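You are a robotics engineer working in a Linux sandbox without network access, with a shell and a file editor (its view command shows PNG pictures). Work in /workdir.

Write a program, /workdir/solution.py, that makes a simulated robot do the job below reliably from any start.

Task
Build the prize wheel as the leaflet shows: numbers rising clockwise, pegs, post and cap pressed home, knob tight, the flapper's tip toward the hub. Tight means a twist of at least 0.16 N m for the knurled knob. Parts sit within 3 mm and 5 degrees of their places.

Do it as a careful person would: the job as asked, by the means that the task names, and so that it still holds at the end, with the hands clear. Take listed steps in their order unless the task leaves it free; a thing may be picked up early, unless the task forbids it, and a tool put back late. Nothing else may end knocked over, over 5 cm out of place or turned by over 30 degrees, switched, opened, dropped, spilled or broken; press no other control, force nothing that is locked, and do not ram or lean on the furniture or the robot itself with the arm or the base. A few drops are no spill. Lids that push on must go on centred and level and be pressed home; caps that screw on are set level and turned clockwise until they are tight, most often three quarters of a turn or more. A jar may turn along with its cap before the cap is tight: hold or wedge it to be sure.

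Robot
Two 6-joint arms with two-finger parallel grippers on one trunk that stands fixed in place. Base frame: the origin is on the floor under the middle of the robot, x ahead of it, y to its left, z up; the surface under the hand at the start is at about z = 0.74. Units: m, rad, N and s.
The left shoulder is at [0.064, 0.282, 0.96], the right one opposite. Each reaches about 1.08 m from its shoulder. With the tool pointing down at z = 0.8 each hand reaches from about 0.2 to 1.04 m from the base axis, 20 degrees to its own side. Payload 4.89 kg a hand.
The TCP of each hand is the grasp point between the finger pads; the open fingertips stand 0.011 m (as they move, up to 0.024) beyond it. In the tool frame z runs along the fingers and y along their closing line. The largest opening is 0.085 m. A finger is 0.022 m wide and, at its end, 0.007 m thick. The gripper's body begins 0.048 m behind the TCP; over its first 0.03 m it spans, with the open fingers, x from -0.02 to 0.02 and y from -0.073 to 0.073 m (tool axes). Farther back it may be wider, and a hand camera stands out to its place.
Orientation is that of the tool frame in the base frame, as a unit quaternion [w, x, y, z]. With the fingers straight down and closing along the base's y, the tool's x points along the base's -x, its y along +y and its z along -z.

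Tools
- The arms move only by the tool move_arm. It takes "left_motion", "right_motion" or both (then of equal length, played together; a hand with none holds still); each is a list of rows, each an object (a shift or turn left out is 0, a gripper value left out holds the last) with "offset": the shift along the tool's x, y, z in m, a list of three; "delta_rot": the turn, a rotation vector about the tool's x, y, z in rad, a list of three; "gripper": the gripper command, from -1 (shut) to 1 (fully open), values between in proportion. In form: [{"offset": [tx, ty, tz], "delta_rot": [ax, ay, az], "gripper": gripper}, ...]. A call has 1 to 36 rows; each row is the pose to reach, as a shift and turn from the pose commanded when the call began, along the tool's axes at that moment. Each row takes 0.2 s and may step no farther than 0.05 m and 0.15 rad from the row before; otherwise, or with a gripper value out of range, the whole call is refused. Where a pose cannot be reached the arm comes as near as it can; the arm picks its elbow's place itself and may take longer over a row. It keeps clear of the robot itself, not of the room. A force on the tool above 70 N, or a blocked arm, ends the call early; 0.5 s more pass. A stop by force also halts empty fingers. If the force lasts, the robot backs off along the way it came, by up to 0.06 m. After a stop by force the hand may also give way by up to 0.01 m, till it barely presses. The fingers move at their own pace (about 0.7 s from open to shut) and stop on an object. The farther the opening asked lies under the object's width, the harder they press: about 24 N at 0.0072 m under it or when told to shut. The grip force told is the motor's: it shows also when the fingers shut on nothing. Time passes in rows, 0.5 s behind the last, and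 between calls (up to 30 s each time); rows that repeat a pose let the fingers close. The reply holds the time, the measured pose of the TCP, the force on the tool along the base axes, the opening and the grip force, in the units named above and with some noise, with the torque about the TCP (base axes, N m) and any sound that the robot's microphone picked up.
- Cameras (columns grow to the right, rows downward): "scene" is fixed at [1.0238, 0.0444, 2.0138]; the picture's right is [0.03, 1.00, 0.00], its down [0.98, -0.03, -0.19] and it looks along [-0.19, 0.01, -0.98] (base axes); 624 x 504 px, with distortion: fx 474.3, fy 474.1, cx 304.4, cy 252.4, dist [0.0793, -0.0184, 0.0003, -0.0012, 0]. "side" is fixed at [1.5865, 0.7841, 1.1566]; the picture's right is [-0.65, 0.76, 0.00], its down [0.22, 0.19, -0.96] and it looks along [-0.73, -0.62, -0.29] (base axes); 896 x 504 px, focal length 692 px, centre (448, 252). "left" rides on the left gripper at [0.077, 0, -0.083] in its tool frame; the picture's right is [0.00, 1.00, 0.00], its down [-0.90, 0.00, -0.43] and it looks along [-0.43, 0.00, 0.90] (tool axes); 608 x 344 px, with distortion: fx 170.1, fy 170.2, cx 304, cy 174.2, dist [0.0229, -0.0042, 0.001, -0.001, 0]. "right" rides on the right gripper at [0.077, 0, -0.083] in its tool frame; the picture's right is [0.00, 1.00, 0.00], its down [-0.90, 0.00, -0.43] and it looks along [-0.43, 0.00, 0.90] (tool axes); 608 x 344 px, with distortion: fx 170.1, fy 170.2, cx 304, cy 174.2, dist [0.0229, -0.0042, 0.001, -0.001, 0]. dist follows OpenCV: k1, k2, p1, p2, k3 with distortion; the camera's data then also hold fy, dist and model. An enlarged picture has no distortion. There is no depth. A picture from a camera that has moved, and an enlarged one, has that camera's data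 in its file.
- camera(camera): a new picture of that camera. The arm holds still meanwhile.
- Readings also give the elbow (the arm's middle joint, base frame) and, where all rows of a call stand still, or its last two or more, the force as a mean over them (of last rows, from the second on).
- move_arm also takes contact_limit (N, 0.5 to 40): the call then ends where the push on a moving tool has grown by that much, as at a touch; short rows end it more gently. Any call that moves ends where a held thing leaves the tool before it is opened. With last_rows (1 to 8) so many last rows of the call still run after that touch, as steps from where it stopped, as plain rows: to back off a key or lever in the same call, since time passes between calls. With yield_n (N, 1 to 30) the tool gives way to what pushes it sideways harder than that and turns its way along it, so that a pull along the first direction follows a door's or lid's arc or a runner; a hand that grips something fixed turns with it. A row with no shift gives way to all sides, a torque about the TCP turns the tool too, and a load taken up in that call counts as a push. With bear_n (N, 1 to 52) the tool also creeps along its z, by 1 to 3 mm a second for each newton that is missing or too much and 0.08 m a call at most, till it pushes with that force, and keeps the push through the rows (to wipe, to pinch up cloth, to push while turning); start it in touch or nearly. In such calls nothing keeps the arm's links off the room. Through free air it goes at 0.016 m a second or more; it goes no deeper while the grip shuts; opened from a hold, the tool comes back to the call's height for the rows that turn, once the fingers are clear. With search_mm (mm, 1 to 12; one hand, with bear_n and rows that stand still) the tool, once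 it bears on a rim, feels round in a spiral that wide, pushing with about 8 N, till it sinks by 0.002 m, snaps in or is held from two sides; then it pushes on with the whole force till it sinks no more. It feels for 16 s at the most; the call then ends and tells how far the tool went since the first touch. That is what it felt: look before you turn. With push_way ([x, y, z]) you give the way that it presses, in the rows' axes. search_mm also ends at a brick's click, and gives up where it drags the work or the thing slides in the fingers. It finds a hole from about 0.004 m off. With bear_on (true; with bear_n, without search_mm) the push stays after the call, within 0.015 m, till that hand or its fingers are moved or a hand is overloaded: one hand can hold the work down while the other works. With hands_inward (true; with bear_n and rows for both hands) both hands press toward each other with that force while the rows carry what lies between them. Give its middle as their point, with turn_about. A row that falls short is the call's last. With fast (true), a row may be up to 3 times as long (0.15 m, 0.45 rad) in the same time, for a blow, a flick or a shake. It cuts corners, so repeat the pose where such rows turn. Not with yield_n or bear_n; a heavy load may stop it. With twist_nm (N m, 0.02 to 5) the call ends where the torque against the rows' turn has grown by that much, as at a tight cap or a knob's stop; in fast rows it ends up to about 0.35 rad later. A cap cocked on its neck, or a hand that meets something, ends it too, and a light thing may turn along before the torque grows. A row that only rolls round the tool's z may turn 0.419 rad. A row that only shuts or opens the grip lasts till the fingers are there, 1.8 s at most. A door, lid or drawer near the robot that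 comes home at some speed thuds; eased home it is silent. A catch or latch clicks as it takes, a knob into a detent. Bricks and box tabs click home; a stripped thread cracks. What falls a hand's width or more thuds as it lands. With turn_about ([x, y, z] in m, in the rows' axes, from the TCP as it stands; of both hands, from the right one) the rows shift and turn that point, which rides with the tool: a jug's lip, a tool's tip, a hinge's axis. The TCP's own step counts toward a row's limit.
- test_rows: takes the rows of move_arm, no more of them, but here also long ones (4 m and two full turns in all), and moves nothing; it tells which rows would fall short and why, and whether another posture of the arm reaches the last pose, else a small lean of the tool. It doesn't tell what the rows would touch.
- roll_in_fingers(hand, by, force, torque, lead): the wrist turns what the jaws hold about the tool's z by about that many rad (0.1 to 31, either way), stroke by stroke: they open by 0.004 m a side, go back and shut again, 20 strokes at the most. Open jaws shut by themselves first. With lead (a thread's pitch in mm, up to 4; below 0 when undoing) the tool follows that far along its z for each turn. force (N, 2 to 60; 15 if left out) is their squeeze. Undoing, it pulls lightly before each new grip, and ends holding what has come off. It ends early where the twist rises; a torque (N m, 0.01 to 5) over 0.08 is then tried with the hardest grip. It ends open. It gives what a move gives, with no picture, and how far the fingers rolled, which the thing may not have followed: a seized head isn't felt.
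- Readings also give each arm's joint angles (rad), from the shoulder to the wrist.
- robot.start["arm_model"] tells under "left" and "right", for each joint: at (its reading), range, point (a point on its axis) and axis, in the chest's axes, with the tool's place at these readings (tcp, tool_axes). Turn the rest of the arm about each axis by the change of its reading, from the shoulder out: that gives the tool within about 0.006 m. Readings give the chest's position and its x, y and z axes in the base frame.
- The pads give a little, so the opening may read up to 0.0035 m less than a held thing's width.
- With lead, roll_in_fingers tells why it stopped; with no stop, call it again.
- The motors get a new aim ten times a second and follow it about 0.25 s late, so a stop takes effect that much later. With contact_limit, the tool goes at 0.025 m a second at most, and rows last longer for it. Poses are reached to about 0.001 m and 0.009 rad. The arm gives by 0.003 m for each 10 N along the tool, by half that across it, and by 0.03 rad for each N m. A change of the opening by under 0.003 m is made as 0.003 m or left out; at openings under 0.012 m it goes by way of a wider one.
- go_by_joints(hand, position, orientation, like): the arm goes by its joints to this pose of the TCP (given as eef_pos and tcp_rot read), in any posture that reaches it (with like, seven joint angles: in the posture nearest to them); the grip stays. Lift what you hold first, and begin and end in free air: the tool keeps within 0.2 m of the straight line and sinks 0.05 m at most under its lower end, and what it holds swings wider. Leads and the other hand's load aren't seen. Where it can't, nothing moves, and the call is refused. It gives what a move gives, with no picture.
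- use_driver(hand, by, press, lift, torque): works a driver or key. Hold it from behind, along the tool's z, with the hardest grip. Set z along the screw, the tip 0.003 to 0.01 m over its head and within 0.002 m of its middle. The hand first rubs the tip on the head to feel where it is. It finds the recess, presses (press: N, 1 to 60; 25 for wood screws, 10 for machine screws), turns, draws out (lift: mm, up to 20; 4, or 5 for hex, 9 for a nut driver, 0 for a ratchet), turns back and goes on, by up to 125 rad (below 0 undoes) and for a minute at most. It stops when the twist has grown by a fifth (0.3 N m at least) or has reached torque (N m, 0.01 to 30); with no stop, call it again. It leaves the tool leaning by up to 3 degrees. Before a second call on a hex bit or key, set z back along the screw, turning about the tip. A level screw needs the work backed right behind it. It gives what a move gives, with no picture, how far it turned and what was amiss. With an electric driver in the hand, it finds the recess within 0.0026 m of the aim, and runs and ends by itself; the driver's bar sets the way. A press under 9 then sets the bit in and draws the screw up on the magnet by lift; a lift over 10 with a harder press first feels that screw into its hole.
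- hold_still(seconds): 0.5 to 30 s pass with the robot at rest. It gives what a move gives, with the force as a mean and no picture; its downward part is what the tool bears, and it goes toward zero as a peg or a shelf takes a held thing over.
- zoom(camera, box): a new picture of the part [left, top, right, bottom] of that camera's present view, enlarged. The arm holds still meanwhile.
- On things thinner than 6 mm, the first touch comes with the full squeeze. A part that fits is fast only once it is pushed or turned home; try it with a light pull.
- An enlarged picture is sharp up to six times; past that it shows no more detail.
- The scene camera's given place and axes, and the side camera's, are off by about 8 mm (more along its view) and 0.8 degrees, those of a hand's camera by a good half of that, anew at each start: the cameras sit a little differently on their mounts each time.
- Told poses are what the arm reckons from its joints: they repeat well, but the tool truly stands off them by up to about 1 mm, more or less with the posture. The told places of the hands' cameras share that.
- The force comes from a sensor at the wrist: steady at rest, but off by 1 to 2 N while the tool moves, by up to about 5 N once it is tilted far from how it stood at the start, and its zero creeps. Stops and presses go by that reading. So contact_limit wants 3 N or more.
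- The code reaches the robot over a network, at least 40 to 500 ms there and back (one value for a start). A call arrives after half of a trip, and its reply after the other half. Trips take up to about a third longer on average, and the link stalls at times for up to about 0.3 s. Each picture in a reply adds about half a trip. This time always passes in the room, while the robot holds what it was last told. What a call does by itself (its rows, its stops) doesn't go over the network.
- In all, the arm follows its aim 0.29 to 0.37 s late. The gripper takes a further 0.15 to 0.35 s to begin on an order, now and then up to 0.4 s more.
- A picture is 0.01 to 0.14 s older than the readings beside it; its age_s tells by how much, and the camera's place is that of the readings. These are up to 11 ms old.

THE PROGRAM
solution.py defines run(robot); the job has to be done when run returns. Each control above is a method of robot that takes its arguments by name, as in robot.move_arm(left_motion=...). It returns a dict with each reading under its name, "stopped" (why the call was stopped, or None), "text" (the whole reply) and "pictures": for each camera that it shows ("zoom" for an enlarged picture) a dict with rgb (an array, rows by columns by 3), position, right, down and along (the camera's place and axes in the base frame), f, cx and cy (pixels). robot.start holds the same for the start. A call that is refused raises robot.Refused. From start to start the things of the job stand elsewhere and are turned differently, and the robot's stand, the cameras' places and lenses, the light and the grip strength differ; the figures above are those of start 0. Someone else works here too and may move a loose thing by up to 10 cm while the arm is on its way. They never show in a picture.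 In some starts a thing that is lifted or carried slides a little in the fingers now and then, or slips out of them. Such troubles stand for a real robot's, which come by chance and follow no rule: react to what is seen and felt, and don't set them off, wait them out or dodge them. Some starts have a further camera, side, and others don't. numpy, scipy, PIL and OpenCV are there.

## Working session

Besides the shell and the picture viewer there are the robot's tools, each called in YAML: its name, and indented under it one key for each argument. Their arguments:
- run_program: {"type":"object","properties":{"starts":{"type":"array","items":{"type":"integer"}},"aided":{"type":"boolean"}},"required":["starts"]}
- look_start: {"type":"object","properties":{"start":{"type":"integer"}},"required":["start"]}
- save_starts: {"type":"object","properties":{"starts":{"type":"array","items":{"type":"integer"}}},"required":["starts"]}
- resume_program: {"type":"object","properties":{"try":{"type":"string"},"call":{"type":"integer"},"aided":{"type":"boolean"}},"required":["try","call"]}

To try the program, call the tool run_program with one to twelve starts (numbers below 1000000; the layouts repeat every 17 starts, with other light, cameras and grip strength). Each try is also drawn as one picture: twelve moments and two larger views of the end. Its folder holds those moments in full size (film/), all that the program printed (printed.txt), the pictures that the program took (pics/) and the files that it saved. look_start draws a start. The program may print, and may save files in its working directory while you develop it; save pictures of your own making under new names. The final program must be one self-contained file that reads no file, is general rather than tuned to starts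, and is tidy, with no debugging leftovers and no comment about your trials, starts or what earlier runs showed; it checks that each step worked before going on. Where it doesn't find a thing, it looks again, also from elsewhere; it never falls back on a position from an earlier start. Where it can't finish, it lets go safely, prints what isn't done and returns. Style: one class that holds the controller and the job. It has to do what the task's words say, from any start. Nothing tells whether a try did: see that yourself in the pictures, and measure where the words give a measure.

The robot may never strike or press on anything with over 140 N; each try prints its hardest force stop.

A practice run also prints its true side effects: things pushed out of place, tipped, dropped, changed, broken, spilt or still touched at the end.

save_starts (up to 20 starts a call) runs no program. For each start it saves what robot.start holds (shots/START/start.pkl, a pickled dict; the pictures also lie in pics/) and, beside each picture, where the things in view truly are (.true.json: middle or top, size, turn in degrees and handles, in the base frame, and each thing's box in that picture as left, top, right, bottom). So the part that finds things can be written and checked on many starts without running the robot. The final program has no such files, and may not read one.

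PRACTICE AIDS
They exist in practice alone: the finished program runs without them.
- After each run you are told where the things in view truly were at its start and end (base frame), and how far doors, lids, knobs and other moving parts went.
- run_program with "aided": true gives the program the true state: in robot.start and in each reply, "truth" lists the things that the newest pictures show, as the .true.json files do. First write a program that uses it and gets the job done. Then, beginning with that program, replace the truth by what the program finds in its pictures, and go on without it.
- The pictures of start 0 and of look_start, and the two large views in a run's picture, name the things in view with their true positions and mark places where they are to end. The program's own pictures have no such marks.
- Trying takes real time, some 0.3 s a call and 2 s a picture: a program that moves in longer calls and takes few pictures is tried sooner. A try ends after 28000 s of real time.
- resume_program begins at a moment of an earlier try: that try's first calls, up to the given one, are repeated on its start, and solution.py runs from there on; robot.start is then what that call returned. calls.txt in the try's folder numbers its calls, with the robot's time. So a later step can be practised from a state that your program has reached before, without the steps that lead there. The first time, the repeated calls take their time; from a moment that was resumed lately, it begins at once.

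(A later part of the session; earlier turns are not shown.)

```bash
cd /workdir && cat src/a_head.py src/b_kit.py
```

```text
"""Builds the prize wheel of the leaflet with two arms.

The scene camera charts the table, and the hand cameras measure each part and its seat by fitting
known outlines to their pictures. A planner chooses hand, grasp and way. Each part is looked at in
the hand, felt into its seat and checked there before the next step begins.
"""
from types import SimpleNamespace as Record

import cv2
import numpy as np
from scipy.spatial import ConvexHull
from scipy.spatial.transform import Rotation

MM = 0.001
DEG = np.pi / 180
UP = np.array([0.0, 0.0, 1.0])
TABLE = 0.74
HANDS = ("left", "right")


# ---------------------------------------------------------------- rigid poses (4 x 4)

def pose(place=(0, 0, 0), axes=np.eye(3)):
    T = np.eye(4)
    T[:3, :3], T[:3, 3] = axes, place
    return T


def shift(x=0.0, y=0.0, z=0.0):
    return pose((x, y, z))


def turn(x=0.0, y=0.0, z=0.0):
    return pose(axes=cv2.Rodrigues(np.array([x, y, z], float))[0])


def inverse(T):
    return pose(-T[:3, :3].T @ T[:3, 3], T[:3, :3].T)


def carry(T, points):
    return points @ T[:3, :3].T + T[:3, 3]


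def rotvec(T):
    return Rotation.from_matrix(T[..., :3, :3]).as_rotvec()


def nudged(T, twist):
    """T shifted by twist[:3] and turned about its own origin by twist[3:], in outer axes."""
    return pose(T[:3, 3] + twist[:3], turn(*twist[3:])[:3, :3] @ T[:3, :3])


def twist_between(A, B):
    return np.r_[B[:3, 3] - A[:3, 3], rotvec(B @ inverse(A))]


def heading(T):
    return float(np.arctan2(T[1, 0], T[0, 0]))


def wrap(angle, period=2 * np.pi):
    return (angle + period / 2) % period - period / 2


def norm(v):
    return np.linalg.norm(v, axis=-1)


def unit(v):
    return v / np.maximum(norm(v), 1e-12)[..., None]


def polar(radius, angle):
    return np.stack([radius * np.cos(angle), radius * np.sin(angle)], -1)


def spins(count):
    return np.array([turn(z=2 * np.pi * k / count) for k in range(count)])


def grid(*axes):
    return np.stack(np.meshgrid(*axes, indexing="ij"), -1).reshape(-1, len(axes)).astype(float)


def span(reach, step):
    return np.arange(-round(reach / step), round(reach / step) + 1) * step


# ---------------------------------------------------------------- shapes (measures in mm)
# A shape holds edge samples (point, tangent, the normals of the two faces, whether the edge
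# shows also where it is no outline), the cones whose outline depends on the view, and convex
# solids.

def bevels(fineness):
    """Directions to all sides."""
    ways = grid(*[span(fineness, 1)] * 3)
    return unit(ways[np.abs(ways).max(1) == fineness])


def solid(corners, fineness=1):
    """A convex solid as its bounding planes. Those that cut its edges tell the room around it better."""
    normals = np.unique(np.vstack([ConvexHull(corners).equations[:, :3], bevels(fineness)]).round(6), axis=0)
    return Record(corners=corners, normals=normals, offsets=(corners @ normals.T).max(0))


def placed(solids, T):
    return [Record(corners=carry(T, s.corners), normals=s.normals @ T[:3, :3].T,
                   offsets=s.offsets + s.normals @ T[:3, :3].T @ T[:3, 3]) for s in solids]


def shape(edges=(), cones=(), solids=()):
    return Record(edges=np.vstack([np.zeros((0, 13)), *edges]), cones=list(cones), solids=list(solids))


def joined(*shapes):
    return shape([s.edges for s in shapes], [c for s in shapes for c in s.cones],
                 [b for s in shapes for b in s.solids])


def moved(body, T):
    """An upright shape, shifted and turned about the vertical."""
    vectors = [body.edges[:, k:k + 3] @ T[:3, :3].T for k in (3, 6, 9)]
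    cones = [np.r_[carry(T, np.r_[c[:2], 0])[:2], c[2:] + (0, T[2, 3], 0, T[2, 3])] for c in body.cones]
    return shape([np.c_[carry(T, body.edges[:, :3]), *vectors, body.edges[:, 12]]], cones, placed(body.solids, T))


def circle(radius, z, at, below=(0, 1), above=(0, 1), crisp=True):
    count = 12 * int(np.clip(2 + radius // 5.3, 2, 14))
    out = np.c_[polar(1, np.arange(count) * 2 * np.pi / count), np.zeros(count)]
    faces = [out * n[0] + UP * n[1] for n in (below, above)]
    return np.c_[(out * radius + [*at, z]) * MM, np.cross(UP, out), *faces, np.full(count, crisp)]


def ring(radius, z, at=(0, 0), face=1):
    """A hole's mouth or a painted line, on a face that looks up or down."""
    return shape([circle(radius, z, at, (0, face), (0, face))])


def lathe(profile, at=(0, 0), crisp=()):
    """A convex body of revolution; the profile lists (radius, z) from the bottom up."""
    profile = np.array(profile, float)
    steps = np.diff(profile, axis=0)
    normals = [(0, -1), *unit(np.c_[steps[:, 1], -steps[:, 0]]), (0, 1)]
    edges = [circle(r, z, at, normals[k], normals[k + 1], k in crisp) for k, (r, z) in enumerate(profile)]
    cones = [np.r_[at, profile[k], profile[k + 1]] * MM for k in range(len(steps)) if steps[k, 1] > 0.9]
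    rim = polar(1, np.arange(24) * np.pi / 12)
    widest = np.flatnonzero(profile[:, 0] == profile[:, 0].max())[-1]
    rings = (profile[widest, 0], profile[0, 1]), profile[widest], profile[-1]
    if profile[0, 0] < profile[widest, 0] - 0.1:
        rings = profile[0], *rings[1:]
    return shape(edges, cones, [solid(np.vstack([np.c_[rim * r + at, np.full(24, z)] for r, z in rings]) * MM)])


def prism(outline, low, high, spacing=2.0, crisp=True):
    """A convex, anticlockwise outline drawn up from low to high."""
    outline = np.array(outline, float)
    edges = []
    for a, b in zip(outline, np.roll(outline, -1, 0)):
        count = int(norm(b - a) / spacing + 0.77) or 1
        points = a + np.outer((np.arange(count) + 0.5) / count, b - a)
        along = np.r_[unit(b - a), 0]
        for z, face, shows in ((low, -UP, False), (high, UP, crisp)):
            rest = np.r_[along, np.cross(along, UP), face, shows]
            edges.append(np.c_[points * MM, np.full(count, z * MM), np.tile(rest, (count, 1))])
    for before, a, b in zip(np.roll(outline, 1, 0), outline, np.roll(outline, -1, 0)):
        faces = [np.cross(np.r_[unit(d), 0], UP) for d in (a - before, b - a)]
        if faces[0] @ faces[1] < 0.9:
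            edges += [np.r_[np.r_[a, z] * MM, UP, *faces, 0] for z in np.linspace(low, high, 6)[1:-1]]
    corners = [np.r_[p, z] for p in outline for z in (low, high)]
    return shape(edges, solids=[solid(np.array(corners) * MM)])


def block(x, y, z, spacing=2.0, crisp=True):
    return prism([(x[0], y[0]), (x[1], y[0]), (x[1], y[1]), (x[0], y[1])], *z, spacing, crisp)


def hidden(solids, points, eye, margin=0.3 * MM):
    """Which points have one of the solids between them and the eye."""
    out = np.zeros(len(points), bool)
    rays = eye - points
    for s in solids:
        beyond = s.normals @ eye > s.offsets - margin
        room = s.offsets - margin - points @ s.normals.T
        near = np.flatnonzero(~(room[:, beyond] < 0).any(1))
        rate = rays[near] @ s.normals.T
        t = room[near] / np.where(np.abs(rate) < 1e-12, 1e-12, rate)
        out[near] |= np.where(rate < 0, t, 0).max(1) < np.where(rate >= 0, t, 1).min(1)
    return out


def gaps(solids, centres, radii, most):
    """The free room between each sphere and the solids, up to most."""
    out = np.full(len(centres), most)
    low, high = ((centres + sign * (radii + most)[:, None]).T.copy() for sign in (-1, 1))
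    for s in solids:
        near = np.flatnonzero(low[2] < s.corners[:, 2].max())
        for k in (0, 1):
            near = near[(low[k, near] < s.corners[:, k].max()) & (high[k, near] > s.corners[:, k].min())]
        out[near] = np.minimum(out[near], (centres[near] @ s.normals.T - s.offsets).max(1) - radii[near])
    return out


def outline_of(body, eye):
    """Points and tangents of the edges that a shape shows to an eye in its frame."""
    e = body.edges
    first, second = (((eye - e[:, :3]) * e[:, k:k + 3]).sum(1) > 0 for k in (6, 9))
    rows = [e[(first != second) | (first & (e[:, 12] > 0)), :6]]
    for x, y, r0, z0, r1, z1 in body.cones:
        away = eye[:2] - (x, y)
        cosine = (r0 + (r1 - r0) / (z1 - z0) * (eye[2] - z0)) / max(norm(away), 1e-9)
        if abs(cosine) < 1:
            count = int((z1 - z0) / (1.3 * MM)) + 1
            for angle in np.arctan2(away[1], away[0]) + np.array([-1, 1]) * np.arccos(cosine):
                a, b = (np.r_[polar(r, angle) + (x, y), z] for r, z in ((r0, z0), (r1, z1)))
                points = a + np.outer((np.arange(count) + 0.5) / count, b - a)
                rows.append(np.c_[points, np.tile(unit(b - a), (count, 1))])
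    rows = np.vstack(rows)
    rows = rows[~hidden(body.solids, rows[:, :3], eye)]
    return rows[:, :3], rows[:, 3:]


# ---------------------------------------------------------------- the robot

MIRROR = dict(left=np.array([1, -1, 1]), right=np.ones(3))  # the left arm is the right one's mirror image
SHOULDER = np.array([0.06, -0.42, 0.96])
UPPER_ARM, FOREARM, WRIST_ASIDE, WRIST_LINK, HAND_LENGTH = 0.425, 0.392, 0.134, 0.1, 0.242
JOINT_LIMITS = np.array([(-1.6, 1.6), (-0.7, 1.85), (0.22, 2.6), (-1.25, 1.25), (0.4, 2.74), (-3.0, 3.0)]).T
DOWN = pose(axes=np.diag([-1.0, 1.0, -1.0]))
PARKED = {hand: shift(*MIRROR[hand] * (0.42, -0.45, 1.12)) @ DOWN for hand in HANDS}
# Spheres along upper arm, elbow, forearm and wrist: shares of the two long limbs, the offset to the
# inner side, the share of the wrist's link, and the radius with a margin.
ARM_SPHERES = np.array([*[(k, 0, 0.138, 0, 0.074) for k in np.linspace(0.45, 1, 10)],
                        *[(1, 0, k, 0, 0.064 + 0.07 * k) for k in (0.03, 0.065, 0.1)],
                        *[(1, k, 0.007, 0, 0.05) for k in np.linspace(0.1, 0.9, 9)], (1, 1, 0, 0, 0.072),
                        *[(1, 1, k, 0, 0.055) for k in (-0.025, 0.05, 0.09)],
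                        *[(1, 1, 0.134, k, 0.055) for k in (-0.25, 0.1, 0.5, 1.1)]])
HOVER, CLOSE, WAY_ROOM = 50 * MM, 14 * MM, 20 * MM
TURN_COST, STAGE_COST, DRAG_COST, GRAZE_COST = 1.0, 2.5, 5.0, 6.0
ROW_SHIFT, ROW_TURN = 40 * MM, 0.12
GIVE = np.array([0.15, 0.15, 0.3]) * MM  # of the arm, for each newton
OPEN, PAD_HALF = 85.2 * MM, 11 * MM
GROUND = placed(block((-2000, 2000), (-2000, 2000), (-99, 0), 999).solids, shift(z=TABLE))
HAND = block((-22, 22), (-75, 75), (-85, 25)).solids + block((-60, 100), (-50, 50), (-300, -80)).solids
# What each arm has to keep clear of: the bench, and the other arm with its parked hand.
BODY = {hand: block((-300, 180), (-600, 600), (0, 800), 999).solids + block((-200, 170), across, (800, 1450), 999).solids
        + placed(HAND, PARKED[other]) + placed(HAND, shift(z=-0.12) @ PARKED[other])
        for hand, other, across in (("left", "right", (-550, -180)), ("right", "left", (180, 550)))}


def fingertip(width):
    """How far the fingers reach beyond the TCP at this opening."""
    return (np.sqrt(57.15 ** 2 - (width / MM / 2 - 6.3) ** 2) - 33.3) * MM


def hand_spheres(width):
    """Spheres (x, y, z, radius) that fill the hand; all but the fingers' hold a margin."""
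    y, tip = width / MM / 2, fingertip(width) / MM
    side = [(x, y + 3.3, tip - 3.3 - back, 3.3) for x in (-7.7, -2.6, 2.6, 7.7) for back in (0, 5, 10, 16, 23, 30)]
    side += [(x, y + 8.3, tip - back, 5) for x in (-2.5, 2.5) for back in (11, 18, 26, 34)]
    side += [(x, y + out, tip - back, 12) for x in (-6, 6) for out, back in ((9, 47), (23, 54))]
    side += [(0, y / 2 + 16, tip - 65, 24), (0, y / 2 + 30, tip - 72, 24), (0, 50, -80, 28), (0, 14, -70, 25),
             (-38, 14, -102, 27), (83, 14, -101, 26)]
    middle = [(55, 0, -112, 24), (0, 0, -112, 48), *[(0, 0, -back, 50) for back in (150, 190, 230, 270)]]
    return np.vstack([side, np.array(side) * (1, -1, 1, 1), middle]) * MM


def fingers(width):
    """Solids around the fingers, which hide things from the hand's camera."""
    y, tip = width / MM / 2, fingertip(width) / MM
    parts = ((12, [(y - 0.8, tip + 1), (y + 8, tip + 1), (y + 15, tip - 6), (y + 15, tip - 40), (y - 0.8, tip - 40)]),
             (21, [(y - 3, tip - 36), (y + 30, tip - 40), (76, -70), (0, -70), (0, -47)]))
    return [solid(np.array([(x, side * y, z) for x in (-half, half) for y, z in outline]) * MM)
            for side in (-1, 1) for half, outline in parts]


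# ---------------------------------------------------------------- the kit (measures in mm)

SOCKET, PEG_CIRCLE, SEGMENT_CIRCLE, POST_IN_RACK = 142, 109.4, 73, 112
HOLES = polar(PEG_CIRCLE, np.arange(6) * 60 * DEG)

BASE = joined(lathe([(94, 0), (95, 1), (95, 10), (94.4, 11.4), (93, 12)]),
              block((80, 130), (-17.4, 17.4), (0, 12.3), crisp=False),
              lathe([(18, 0), (18, 21), (17, 22)], (SOCKET, 0)), ring(4.3, 22, (SOCKET, 0)),
              shape(solids=lathe([(92, 12), (30, 22)]).solids),
              lathe([(5, 22), (5, 72)]), lathe([(4.2, 72), (4.2, 82.5), (3, 84)]))
BEARING = joined(lathe([(23.4, 0), (24, 0.6), (24, 9.2), (23.2, 10)]), ring(23.2, 10), ring(6.7, 10))
WHEEL = joined(lathe([(118, 0), (118, 12)], crisp=(1,)), lathe([(19, 12), (19, 23.2), (18.2, 24)]),
               ring(5.8, 24))
MOUTHS = joined(*[ring(3.1, 12, at) for at in HOLES])
RIBS = shape([moved(block((42, 98), (-1.4, 1.4), (12, 14.5), 3.0, False), spin).edges for spin in spins(6)])
SEGMENT = prism(np.vstack([polar(98.5, np.linspace(-28.8, 28.8, 13) * DEG), [(45.8, 24), (45.8, -24)]])
                - (SEGMENT_CIRCLE, 0), 0, 11.4)
PEG = joined(lathe([(1.8, 0), (3, 1.5), (3, 10)]), lathe([(5, 10), (5, 34.3), (3.7, 36)]))
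COVER = joined(lathe([(55, 0), (55, 4.2), (54.4, 4.8)]), ring(47, 4.8), ring(50, 4.8),
               lathe([(19.8, 4.8), (19.8, 15.2), (19, 16)]), ring(5.8, 16))
KNOB = joined(lathe([(15.3, 0), (16.3, 1), (16.3, 11.5), (14.4, 14.7), (7.2, 17)]), ring(4.6, 0, face=-1))
POST = joined(lathe([(2.6, -14), (4, -12.5), (4, 0)]), lathe([(8, 0), (8, 35)], crisp=(1,)),
              lathe([(3.5, 35), (3.5, 51), (2.2, 53)]))
FLAPPER = joined(lathe([(9.8, 0), (10.5, 0.8), (10.5, 9.3), (9.8, 10)]), ring(3.9, 10),
                 prism([(5, -8.3), (39.6, -1), (39.6, 1), (5, 8.3)], 0, 10, 1.3, False))
CAP = lathe([(8.3, 0), (9, 0.7), (9, 12), (4.9, 15.7)])
RACK = block((-133, 133), (-15, 15), (0, 15))
LEAN = turn(y=61 * DEG)
LEAFLET = shape([block((-308, 0), (-210, 210), (-2, 0), 5.0).edges], solids=[
    solid(np.array([(x, y, z) for x, z in ((0, 0), (-308, 0), (-118, -212)) for y in (-210, 210)]) * MM, 3)])

# Brightness, red over green and green over blue, as log ratios to the bare table: middle and spread.
COLOURS = dict(
    red=((-0.95, 1.35, 0.1), (0.7, 0.65, 0.45)), yellow=((-0.42, 0.14, 1.65), (0.35, 0.15, 0.65)),
    green=((-0.86, -1.45, 0.4), (0.45, 0.65, 0.3)), white=((0.33, -0.05, -0.1), (0.2, 0.07, 0.08)),
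    blue=((-0.7, -1.15, -0.77), (0.45, 0.55, 0.35)), orange=((-0.6, 0.6, 1.25), (0.45, 0.2, 0.7)),
    wood=((-0.3, 0.165, 0.45), (0.6, 0.1, 0.3)), brass=((-0.7, 0.16, 1.05), (1.2, 0.2, 0.72)),
    steel=((-0.45, -0.13, -0.19), (1.1, 0.11, 0.12)), black=((-1.35, -0.07, -0.15), (0.8, 0.28, 0.38)),
    enamel=((-1.05, -0.58, 0.0), (0.75, 0.48, 0.22)), teak=((-0.6, 0.25, 0.16), (0.8, 0.15, 0.3)),
    rubber=((-1.4, -0.19, -0.29), (0.85, 0.22, 0.24)))


def grasps(width, low, angles=(0,), tilts=(0, 12, 24, 35, 45), at=(0, 0), askew=0, pad=-8):
    """Tool poses over a resting part. The closing line is level, at one of the angles to the part's
    y; the tool leans about it by a tilt, either way, and the pads end low above the part's foot.
    Leaning pads touch it that far from their middle. Fingers that come askew need a wider span and
    turn the part square as they close."""
    tip, out = fingertip(width * MM), []
    for angle, tilt in grid(angles, np.union1d(tilts, np.negative(tilts))) * DEG:
        tool = turn(z=angle) @ DOWN @ turn(y=tilt)
        touch = carry(tool, np.array([pad * MM * np.clip(tilt / (15 * DEG), -1, 1), 0, tip - 3 * MM]))
        lowest = carry(tool, np.array([(side * PAD_HALF, 0, tip) for side in (-1, 1)]))[:, 2].min()
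        there, tool = shift(*np.array(at) * MM), shift(*-touch[:2], low * MM - lowest) @ tool
        out.append(Record(tool=there @ turn(z=askew * DEG) @ tool, square=there @ tool, width=width * MM, tilt=tilt,
                          span=width * MM + 2 * PAD_HALF * abs(askew) * DEG, rough=False))
    return out


def kind(body, colour, turns=1, holds=(), rough=(), rest=np.eye(4), pulls=range(0, 360, 15), righted=None):
    """A sort of thing. It rests on the table in the pose rest, and turns headings tell it apart.
    The rough grasps only serve to get it out of a tight place, and so do a fingertip's pulls, in these
    directions. A part that is upside down has to be laid down righted before it can be fitted."""
    corners = np.vstack([s.corners for s in body.solids])
    holds = [Record(**{**vars(hold), "tool": inverse(rest) @ hold.tool, "square": inverse(rest) @ hold.square, "rough": k > 0})
             for k, some in enumerate((holds, rough)) for hold in some]
    return Record(body=body, colour=colour, turns=turns, holds=holds, rest=rest, pulls=np.array(pulls) * DEG,
                  lying=abs(rest[2, 2]) < 0.1, righted=righted, corners=corners, radius=norm(carry(rest, corners)[:, :2]).max())


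def tipped(height, angle, middle):
    """How a part rests that is tipped by an angle, with a point of its axis at a height."""
    return shift(z=height * MM) @ turn(y=angle * DEG) @ shift(z=-middle * MM)


PEG_HOLDS = grasps(10, 0.8, (0, 180), (0, 15, 25, 35, 45), (9, 0)) + grasps(10, 0.8, (0, 180), (0, 20), (-2, 0)) \
    + [hold for y in (-7, 0, 7) for hold in grasps(36, 1, (90, 270), (0,), (-2, y))] \
    + grasps(36, 0.8, (90, 270), (20, 40), (-2, 0))
PEG_ROUGH = [hold for x in (-3, 4, 11) for askew in (-32, -16, 16, 32)
             for hold in grasps(10, 0.8, (0, 180), (0, 15, 30, 45), (x, 0), askew)] \
    + [hold for x in (-12, 18) for askew in (-20, 0, 20) for hold in grasps(10, 0.8, (0, 180), (0,), (x, 0), askew)] \
    + [hold for width, x in ((6, -16), (10, -8), (10, 12)) for askew in (-22, 0, 22)
       for hold in grasps(width, 0.8, (0, 180), (40,), (x, 0), askew)]
SEGMENTS = [f"segment {k + 1}" for k in range(6)]
PEGS = [f"peg {k + 1}" for k in range(6)]
MAST = ["post", "flapper", "cap"]
KINDS = dict(
    base=kind(BASE, "enamel", 24),
    wheel=kind(WHEEL, "wood", 1, grasps(38, 14)),
    rack=kind(RACK, "teak", 72),
    leaflet=kind(LEAFLET, None, 48, rest=LEAN),
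    cover=kind(COVER, "black", 1, grasps(39.6, 6.8)),
    **{name: kind(SEGMENT, colour, 36, grasps(52.7, 5.5, (90, 270), at=(-0.9, 0)))
       for name, colour in zip(SEGMENTS, ("red", "yellow", "green", "white", "blue", "orange"))},
    post=kind(POST, "steel", 1, grasps(16, 27, tilts=(0, 12, 24)), rest=shift(z=15 * MM), pulls=()),
    bearing=kind(BEARING, "steel", 1, grasps(48, 1.8), grasps(48, 0.8, tilts=(38, 48), pad=4)),
    knob=kind(KNOB, "brass", 1, grasps(32.6, 3.5), grasps(32.6, 0.8, tilts=(38, 48), pad=9)),
    flapper=kind(FLAPPER, "red", 24, grasps(21, 1.8, (0, 180))),
    cap=kind(CAP, "rubber", 1, grasps(18, 2.5), grasps(18, 0.8, tilts=(38, 48), pad=9), pulls=()),
    **dict.fromkeys(PEGS, kind(PEG, "brass", 24, PEG_HOLDS, PEG_ROUGH, tipped(5, 90, 20), pulls=())))
# The other ways in which a part may come to rest when it has fallen.
FALLEN = dict(
    post=[kind(POST, "steel", 24, grasps(16, 1, (0, 180), (0, 25, 35, 45), (6, 0)),
               [hold for x in (-10, 8) for askew in (-25, 0, 25) for hold in grasps(16, 1, (0, 180), (0, 35), (x, 0), askew)],
               tipped(8, 90, 20), pulls=())],
    knob=[kind(KNOB, "brass", 24, grasps(32.6, 6, (0, 180), (0, 45), (9, 0)), rest=tipped(16.3, 90, 8), pulls=()),
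          kind(KNOB, "brass", 1, grasps(32.6, 1, tilts=(45,), pad=0), rest=tipped(0, 180, 17), righted=tipped(16.3, 90, 8))],
    flapper=[kind(FLAPPER, "red", 24, rest=shift(-14 * MM, 5 * MM, 10.5 * MM) @ turn(y=13.8 * DEG) @ turn(x=90 * DEG), pulls=(90, 270))],
    cap=[kind(CAP, "rubber", 24, grasps(18, 1, (0, 180), (0, 35, 45), (5, 0)), rest=tipped(9, 90, 8), pulls=()),
         kind(CAP, "rubber", 24, grasps(18, 1, (0, 180), (25, 35), (-1, 0), pad=0), rest=tipped(9, 139, 8), pulls=(), righted=tipped(9, 90, 8)),
         kind(CAP, "rubber", 1, grasps(18, 1, tilts=(45,), pad=3), rest=tipped(0, 180, 15.7), pulls=(), righted=tipped(9, 90, 8))])

# Where each part belongs: on which thing, and the poses in its frame that would do.
ROUND = spins(24)
SEATS = dict(
    bearing=("base", shift(z=22 * MM) @ ROUND),
    wheel=("base", shift(z=32 * MM) @ ROUND),
    cover=("base", shift(z=56 * MM) @ ROUND),
    knob=("base", shift(z=72 * MM) @ ROUND),
    post=("base", shift(SOCKET * MM, 0, 21.5 * MM) @ ROUND),
    flapper=("post", np.array([shift(z=35 * MM) @ turn(z=np.pi)])),
    cap=("post", shift(z=45 * MM) @ ROUND),
    **dict.fromkeys(SEGMENTS, ("wheel", turn(z=30 * DEG) @ spins(6) @ shift(SEGMENT_CIRCLE * MM, 0, 12 * MM))),
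    **dict.fromkeys(PEGS, ("wheel", np.vstack([shift(*at * MM, 2 * MM) @ ROUND for at in HOLES]))))
# Heights over each part's seat: where it first meets a rim, under which it has gone in, to which the hand
# lowers it at most, and under which a pushing fingertip shows it to be home, if it is pressed or screwed there.
FITTINGS = {name: Record(entry=entry * MM, within=within * MM, lowest=lowest * MM, home=home and home * MM)
            for names, entry, within, lowest, home in (
                (["bearing"], 62, 4, -8, None), (["wheel"], 52, 4, -8, None), (SEGMENTS, 4, 2.2, -8, None),
                (PEGS, 10, 2.3, -8, -2.8), (["cover"], 28, 4, -8, None), (["knob"], 12, 10.8, -8, 6),
                (["post"], 14, 6, -8, 1), (["flapper"], 18, 5, -8, None), (["cap"], 8, 5, 3, 1)) for name in names}
THREAD_LEAD, TIGHT, WHEEL_PLAY = 1.25, 0.24, 0.7 * MM
# The pushes that a part gets till it is home: the force, and the reach of a wiggle that frees it if it is cocked.
WIGGLE = polar(np.sin(np.arange(30) * 36 * DEG), np.arange(30) * 6 * DEG)
PUSHES = [(12, 0), (20, 0), (24, 1.2 * MM), (30, 1.7 * MM), (36, 2 * MM)]
# Grasps for turning the things that are fitted, each with the alike poses that it may be taken in.
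HANDLES = {name: Record(width=holds[0].width, tools=np.vstack([poses @ hold.tool for hold in holds])) for name, poses, holds in (
    ("hub", ROUND, grasps(38, 18, tilts=(0,))), ("peg", spins(6), grasps(10, 26, (0, 180), (0,), (PEG_CIRCLE, 0))),
    ("knob", ROUND, grasps(32.6, 5.5, tilts=(0,))), ("flapper", spins(2), grasps(21, 1.8, tilts=(0, 12))))}
# How a part may have moved between the pads, in the tool's axes: how unlikely that is, the twists
# to try, and the likely rest of the twist.
ASIDE = span(1 * MM, 0.5 * MM)
SLIPS = [(doubt, twists, np.c_[[x * MM, 0.5 * MM, z * MM, 0.003, swing, 0.02]]) for doubt, twists, x, z, swing in (
    (0.0, grid(span(2.1 * MM, 0.5 * MM), ASIDE) @ [(0.78, 0, 0.62, 0, 0, 0), (0, 1, 0, 0, 0, 0)], 0.5, 0.2, 0.003),
    (0.03, grid(span(10 * MM, 0.7 * MM), ASIDE, *[[0]] * 4), 2, 0.2, 0.003),
    (0.06, grid([0], ASIDE, span(10 * MM, 0.7 * MM), [0], [0], [0]), 0.2, 2, 0.003),
    (0.18, grid(span(10 * MM, 1 * MM), [0], span(9 * MM, 1.5 * MM), [0], span(0.24, 0.06), [0]), 2, 2, 0.05))]
STEPS = [["bearing"], ["wheel"], *[[name] for name in SEGMENTS], PEGS, ["cover"], ["knob"], ["post"], ["flapper"], ["cap"]]
MOST_SETBACKS, MOST_MOVES = 10, 40  # for one part
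SKIRT = lathe([(118, -32), (118, 0)]).solids + lathe([(103, 12), (103, 16)]).solids
BUILT = lathe([(121, 0), (121, 46)]).solids + lathe([(116, 46), (116, 72)]).solids

# ---------------------------------------------------------------- pictures

COLOUR_PLANES = np.array([[0.25, 0.25, 0.25], [0.9, -0.9, 0], [0.5, 0.5, -1.0]], np.float32)
TONE_PLANES = np.array([[1 / 3, 1 / 3, 1 / 3], [1, -1, 0], [0, 1, -1]], np.float32)
DARK, GAMMA, EDGE_FLOOR, PIXEL_SHIFT = 14, 1.5, 0.012, -0.5
CELL, CHART_CORNER, CHART_SIZE, CHART_LEVEL = 2 * MM, np.array([0.1, -0.85]), (600, 850), TABLE + 9 * MM
```

```bash
cd /workdir && cat src/c_link.py src/d_arm.py
```

```text
class Trouble(Exception):
    """A step did not work out."""


class WheelBuilder:
    """The controller and the job."""

    def __init__(self, robot):
        self.robot = robot
        self.reading = dict(robot.start)
        self.lens = {camera: self.view_of(robot.start["pictures"][camera]) for camera in ("scene", *HANDS)}
        self.mount = {hand: inverse(self.tool(hand)) @ self.lens[hand].told for hand in HANDS}
        self.trim = dict.fromkeys(self.lens, np.eye(4))  # from each camera's told pose to its true one
        self.unloaded = dict.fromkeys(HANDS, np.zeros(3))  # the force that each hand reads in free air
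        self.things = {}
        self.held = None
        self.home = set()  # the parts that are pressed or screwed home
        self.focus = None  # the part that is being fitted or pressed
        self.table = None
        self.ghosts = []  # places where a close look did not bear the scene camera out
        self.doubt = 0  # setbacks since the last progress; they make the planner try other ways
        self.chance = np.random.default_rng(0)

    def set_thing(self, name, T, seat=None):
        """Records where a thing is. A seat is its pose on the thing that carries it."""
        skirt = SKIRT if name == "wheel" and seat is not None else []
        sort = self.sort_at(name, T)
        self.things[name] = Record(T=T, seat=seat, sort=sort, solids=placed(sort.body.solids + skirt, T))
        for other, thing in self.things.items():
            if thing.seat is not None and SEATS[other][0] == name:
                self.set_thing(other, T @ thing.seat, thing.seat)

    def move_thing(self, name, T):
        seat = self.things[name].seat
        self.set_thing(name, T, seat if seat is None else inverse(self.things[SEATS[name][0]].T) @ T)

    def forget(self, name):
        self.things.pop(name, None)
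        self.home.discard(name)

    def fitted(self, name):
        return name in self.things and self.things[name].seat is not None

    @staticmethod
    def sort_at(name, T):
        return min([KINDS[name], *FALLEN.get(name, ())], key=lambda sort: abs(sort.rest[2, 2] - T[2, 2]))

    def sorts(self, name):
        """The ways in which a loose part may rest. It may have fallen over if its step has had a setback."""
        return [KINDS[name], *(FALLEN.get(name, ()) if self.doubt and name in self.due() else ())]

    # ------------------------------------------------------------ moving

    def call(self, control, **arguments):
        try:
            reply = getattr(self.robot, control)(**arguments)
        except self.robot.Refused as refusal:
            raise Trouble(f"{control} was refused: {refusal}")
        self.reading.update(reply)
        if "snap" in str(reply.get("heard")):
            self.home.add(self.focus)
        if self.held:
            name, hand = self.held.name, self.held.hand
            self.set_thing(name, self.tool(hand) @ self.held.grip)
            if "left the tool" in str(reply.get("stopped")) or self.width(hand) < self.held.width - 5 * MM:
                self.note("DROP", name, self.things[name].T)
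                self.held = None
                self.forget(name)
                raise Trouble(f"the {name} slipped out of the fingers")
        return reply

    def tool(self, hand):
        return pose(self.reading[hand + "_eef_pos"], Rotation.from_quat(np.roll(self.reading[hand + "_tcp_rot"], -1)).as_matrix())

    def width(self, hand):
        return self.reading[hand + "_width"]

    def force(self, hand):
        return self.reading[hand + "_force"] - self.unloaded[hand]

    def rows(self, hand, tools, width=None):
        local = inverse(self.tool(hand)) @ np.array(tools)
        grip = {} if width is None else dict(gripper=float(np.clip(2 * width / OPEN - 1, -1, 1)))
        return [dict(offset=T[:3, 3].tolist(), delta_rot=w.tolist(), **grip) for T, w in zip(local, rotvec(local))]

    def move(self, hand, tools, width=None, **options):
        """Plays one row for each pose. Returns whether a touch ended it, as was asked."""
        stopped = self.call("move_arm", **{hand + "_motion": self.rows(hand, tools, width)}, **options)["stopped"]
        if stopped and "as was asked" not in stopped and "search_mm" not in options:
            raise Trouble(f"the {hand} hand was {stopped}")
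        return bool(stopped)

    def follow(self, hand, way, width=None, pace=1.0, **options):
        """Moves the tool along a list of close poses. Returns whether a touch ended it."""
        way = np.array(way)
        steps = np.maximum(norm(np.diff(way[:, :3, 3], axis=0)) / ROW_SHIFT,
                           norm(rotvec(way[1:] @ np.linalg.inv(way[:-1]))) / ROW_TURN) / pace
        done = np.r_[0, np.cumsum(steps + 1e-9)]
        marks = np.interp(np.linspace(0, done[-1], int(done[-1]) + 2)[1:], done, np.arange(len(way)))
        tools = [nudged(way[k], twist_between(way[k], way[k + 1]) * (mark - k))
                 for mark, k in zip(marks, np.minimum(np.int32(marks), len(way) - 2))]
        while tools:
            near = norm(rotvec(inverse(self.tool(hand)) @ np.array(tools[:35]))) < 2.0
            count = np.r_[near, False].argmin()
            batch, tools = tools[:count], tools[count:]
            if self.move(hand, batch + batch[-1:], width, **options):
                return True
            if norm(self.tool(hand)[:3, 3] - batch[-1][:3, 3]) > 8 * MM and not options:
                raise Trouble(f"the {hand} hand fell short")
        return False

    def slide(self, hand, goal, width=None, **options):
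        """Moves the tool in a straight line. Returns whether a touch ended it."""
        return self.follow(hand, self.line(self.tool(hand), goal), width, **options)

    def go(self, hand, way, width=None, pace=1.0):
        """Moves the tool through free air, along a way or straight to a pose."""
        self.follow(hand, way if way.ndim == 3 else self.line(self.tool(hand), way), width, pace)
        self.unloaded[hand] = np.array(self.reading[hand + "_force"])

    def grip(self, hand, width):
        self.move(hand, [self.tool(hand)], width)

    def relax(self, hand):
        """Takes back the push of the arm, which gives like a spring."""
        for _ in range(3):
            if norm(self.force(hand)) > 3:
                self.move(hand, [shift(*self.force(hand) * GIVE) @ self.tool(hand)] * 2)

    def travel(self, hand, goal, width=None):
        """Parks the other hand and brings this one to a pose, over or around all things."""
        other = HANDS[hand == "left"]
        if norm(twist_between(self.tool(other), PARKED[other])) > 0.03:
            self.go(other, self.route(other, PARKED[other], self.width(other)))
        off = twist_between(self.tool(hand), goal)
        if norm(off[:3]) > 2 * MM or norm(off[3:]) > 0.02 or (width is not None and abs(width - self.width(hand)) > 4 * MM):
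            self.go(hand, self.route(hand, goal, max(self.width(hand), width or 0)), width)

    def park(self):
        self.travel("left", PARKED["left"])

    def rise(self):
        """Lifts both hands from where they start and parks them, clear of the view and of all things."""
        motions = {}
        for hand in HANDS:
            start, end = self.tool(hand), PARKED[hand]
            top = pose((*start[:2, 3], end[2, 3]), start[:3, :3])
            tools = [nudged(a, twist_between(a, b) * k / count) for a, b, count in ((start, top, 4), (top, end, 12))
                     for k in range(1, count + 1)]
            motions[hand + "_motion"] = self.rows(hand, tools + [end])
        self.call("move_arm", **motions)

    # ------------------------------------------------------------ the arms and the room around them

    @staticmethod
    def joints_for(hand, tools):
        """Pan, lift, elbow, pitch, bend and roll that give the tool these poses, elbow up."""
        x, z, place = (tools[..., :3, k] * MIRROR[hand] for k in (0, 2, 3))
        wrist = place - HAND_LENGTH * z - SHOULDER
        pan = np.arctan2(wrist[..., 1], wrist[..., 0]) - np.arcsin(WRIST_ASIDE / np.maximum(norm(wrist[..., :2]), WRIST_ASIDE))
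        out = np.stack([np.cos(pan), np.sin(pan), 0 * pan], -1)
        bend = np.arccos(np.clip((z * np.cross(UP, out)).sum(-1), -1, 1))
        pitch = np.arctan2(-(z * out).sum(-1), -z[..., 2])
        back = np.sin(pitch)[..., None] * UP - np.cos(pitch)[..., None] * out
        far, high = ((wrist + WRIST_LINK * back) * out).sum(-1), wrist[..., 2] + WRIST_LINK * back[..., 2]
        elbow = np.arccos(np.clip((far ** 2 + high ** 2 - UPPER_ARM ** 2 - FOREARM ** 2) / (2 * UPPER_ARM * FOREARM), -1, 1))
        lift = np.arctan2(far, high) - np.arctan2(FOREARM * np.sin(elbow), UPPER_ARM + FOREARM * np.cos(elbow))
        roll = np.arctan2((z * np.cross(back, x)).sum(-1), (back * x).sum(-1))
        return np.stack([pan, lift, elbow, pitch, bend, roll], -1)

    @staticmethod
    def arm_at(hand, joints):
        """The tool's poses at rows of joints, and the centres of the spheres that fill the arm."""
        (s1, s2, _, s4, s5, s6), (c1, c2, _, c4, c5, c6) = np.sin(joints).T[..., None], np.cos(joints).T[..., None]
        slope = joints[:, 1:3].sum(1)[:, None]
        out, aside = np.c_[c1, s1, 0 * c1], np.c_[-s1, c1, 0 * c1]
        upper, fore = UPPER_ARM * (s2 * out + c2 * UP), FOREARM * (np.sin(slope) * out + np.cos(slope) * UP)
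        link = c4 * out - s4 * UP
        z = c5 * aside - s5 * (s4 * out + c4 * UP)
        x = -c6 * link - s6 * np.cross(z, link)
        limbs = np.stack([upper, fore, aside, WRIST_LINK * link], 1)
        place = SHOULDER + upper + fore + WRIST_ASIDE * aside + WRIST_LINK * link + HAND_LENGTH * z
        x, z, place = (v * MIRROR[hand] for v in (x, z, place))
        tools = np.tile(np.eye(4), (len(joints), 1, 1))
        tools[:, :3] = np.stack([x, np.cross(z, x), z, place], -1)
        return tools, (SHOULDER + ARM_SPHERES[:, :4] @ limbs) * MIRROR[hand]

    def in_range(self, joints):
        return ((joints > JOINT_LIMITS[0]) & (joints < JOINT_LIMITS[1])).all(-1)

    def solids(self, without=()):
        return [s for name, thing in self.things.items() if name not in without for s in thing.solids]

    def room(self, hand, tools, spheres, solids, most=12 * MM):
        """The free room around each sphere of the hand and the arm, at each pose of the tool."""
        centres = np.concatenate([spheres[:, :3] @ tools[:, :3, :3].transpose(0, 2, 1) + tools[:, None, :3, 3],
                                  self.arm_at(hand, self.joints_for(hand, tools))[1]], 1)
        radii = np.r_[spheres[:, 3], ARM_SPHERES[:, 4]]
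        room = gaps(solids + BODY[hand], centres.reshape(-1, 3), np.tile(radii, len(tools)), most).reshape(centres.shape[:2])
        over_table = centres[..., 2] - radii - TABLE - np.where(radii > 40 * MM, 15 * MM, 0)
        return np.where((over_table < 0) | (radii > 20 * MM), np.minimum(room, over_table), room)

    def effort(self, hand, tools, width, solids):
        """How awkward it is to bring the tool straight down to each pose; infinite where it can't be done."""
        joints, above = self.joints_for(hand, tools), self.joints_for(hand, shift(z=HOVER) @ tools)
        able = self.in_range(joints) & self.in_range(above) & (np.abs(joints - above)[:, 5] < 1)
        cost = np.full(len(tools), np.inf)
        if able.any():
            spheres = hand_spheres(width)
            wanted = np.r_[np.maximum(2 * MM + 0.08 * norm(spheres[:, :3]), 5 * MM), [26 * MM] * len(ARM_SPHERES)]
            room = self.room(hand, tools[able], spheres, solids, 26 * MM)
            tight = np.maximum(1 - room / wanted, 0) ** 3
            _, _, elbow, _, bend, roll = joints[able].T
            posture = 0.02 * roll ** 2 + 0.3 * (bend - np.pi / 2) ** 2 + 2 * np.maximum(elbow - 2.2, 0) \
                + 2 * np.maximum(0.55 - np.minimum(elbow, above[able, 2]), 0)
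            blocked = (room < np.where(wanted > 20 * MM, -9 * MM, 0.8 * MM)).any(1)
            cost[able] = np.where(blocked, np.inf, posture + 0.1 * tight.sum(1) + 1.5 * tight[:, wanted > 8 * MM].max(1)
                                  + GRAZE_COST * (room.min(1) < 0.8 * MM))
        return cost + 0.4 * self.doubt * self.chance.random(len(cost))

    def possible(self, hand, tool, width, solids):
        """Whether a pose that differs a little from the planned one will still do."""
        return self.in_range(self.joints_for(hand, tool)) and self.room(hand, tool[None], hand_spheres(width), solids).min() > -4 * MM

    @staticmethod
    def line(start, goal):
        twist = twist_between(start, goal)
        count = int(max(norm(twist[:3]) / (5 * MM), norm(twist[3:]) / 0.03)) + 1
        return np.array([nudged(start, twist * k / count) for k in range(count + 1)])

    def column(self, hand, tool, height):
        """The joints that raise the tool to a height: straight up, but inward where the arm is too short."""
        joints = self.joints_for(hand, self.line(tool, shift(z=max(height - tool[2, 3], 0)) @ tool))
        joints[:, 1:3] += np.maximum(min(0.3, joints[0, 2]) - joints[:, 2:3], 0) * (-0.48, 1)
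        return joints

    def load_spheres(self):
        """Spheres, in the tool's frame, around the part that is held."""
        edges = KINDS[self.held.name].body.edges[:, :3]
        points = carry(self.held.grip, edges[::len(edges) // 100 + 1])
        return np.c_[points, np.full(len(points), 1 * MM)]

    def route(self, hand, goal, width):
        """The lowest free way to the goal: up, over by the joints, and down."""
        start, spheres, solids = self.tool(hand), hand_spheres(width), self.solids()
        if self.held and self.held.hand == hand:
            spheres, solids = np.vstack([spheres, self.load_spheres()]), self.solids([self.held.name])
        ways = []
        for height in TABLE + np.array([0.0, 0.1, 0.13, 0.16, 0.2, 0.25, 0.31, 0.38, 0.45]):
            up, down = self.column(hand, start, height), self.column(hand, goal, height)[::-1]
            count = int(np.abs(down[0] - up[-1]) @ (1, 0.7, 0.5, 0.4, 0.3, 0.15) / 0.012) + 2
            way = self.arm_at(hand, np.vstack([up, np.linspace(up[-1], down[0], count), down]))[0]
            room = self.room(hand, way, spheres, solids + GROUND, WAY_ROOM).min(1)
            gone = np.r_[0, np.cumsum(norm(np.diff(way[:, :3, 3], axis=0)))]
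            wanted = np.minimum(np.minimum(room[0] + 0.1 * gone, room[-1] + 0.1 * (gone[-1] - gone)), WAY_ROOM)
            ways.append(((room - wanted).min(), room.min() - min(room[0], room[-1], 3 * MM), way))
            if ways[-1][0] > -2 * MM:
                return way
        _, spare, way = max(ways, key=lambda entry: entry[1] + 0.1 * entry[0])
        if spare < -2 * MM:
            raise Trouble(f"the {hand} hand has no free way")
        return way
```

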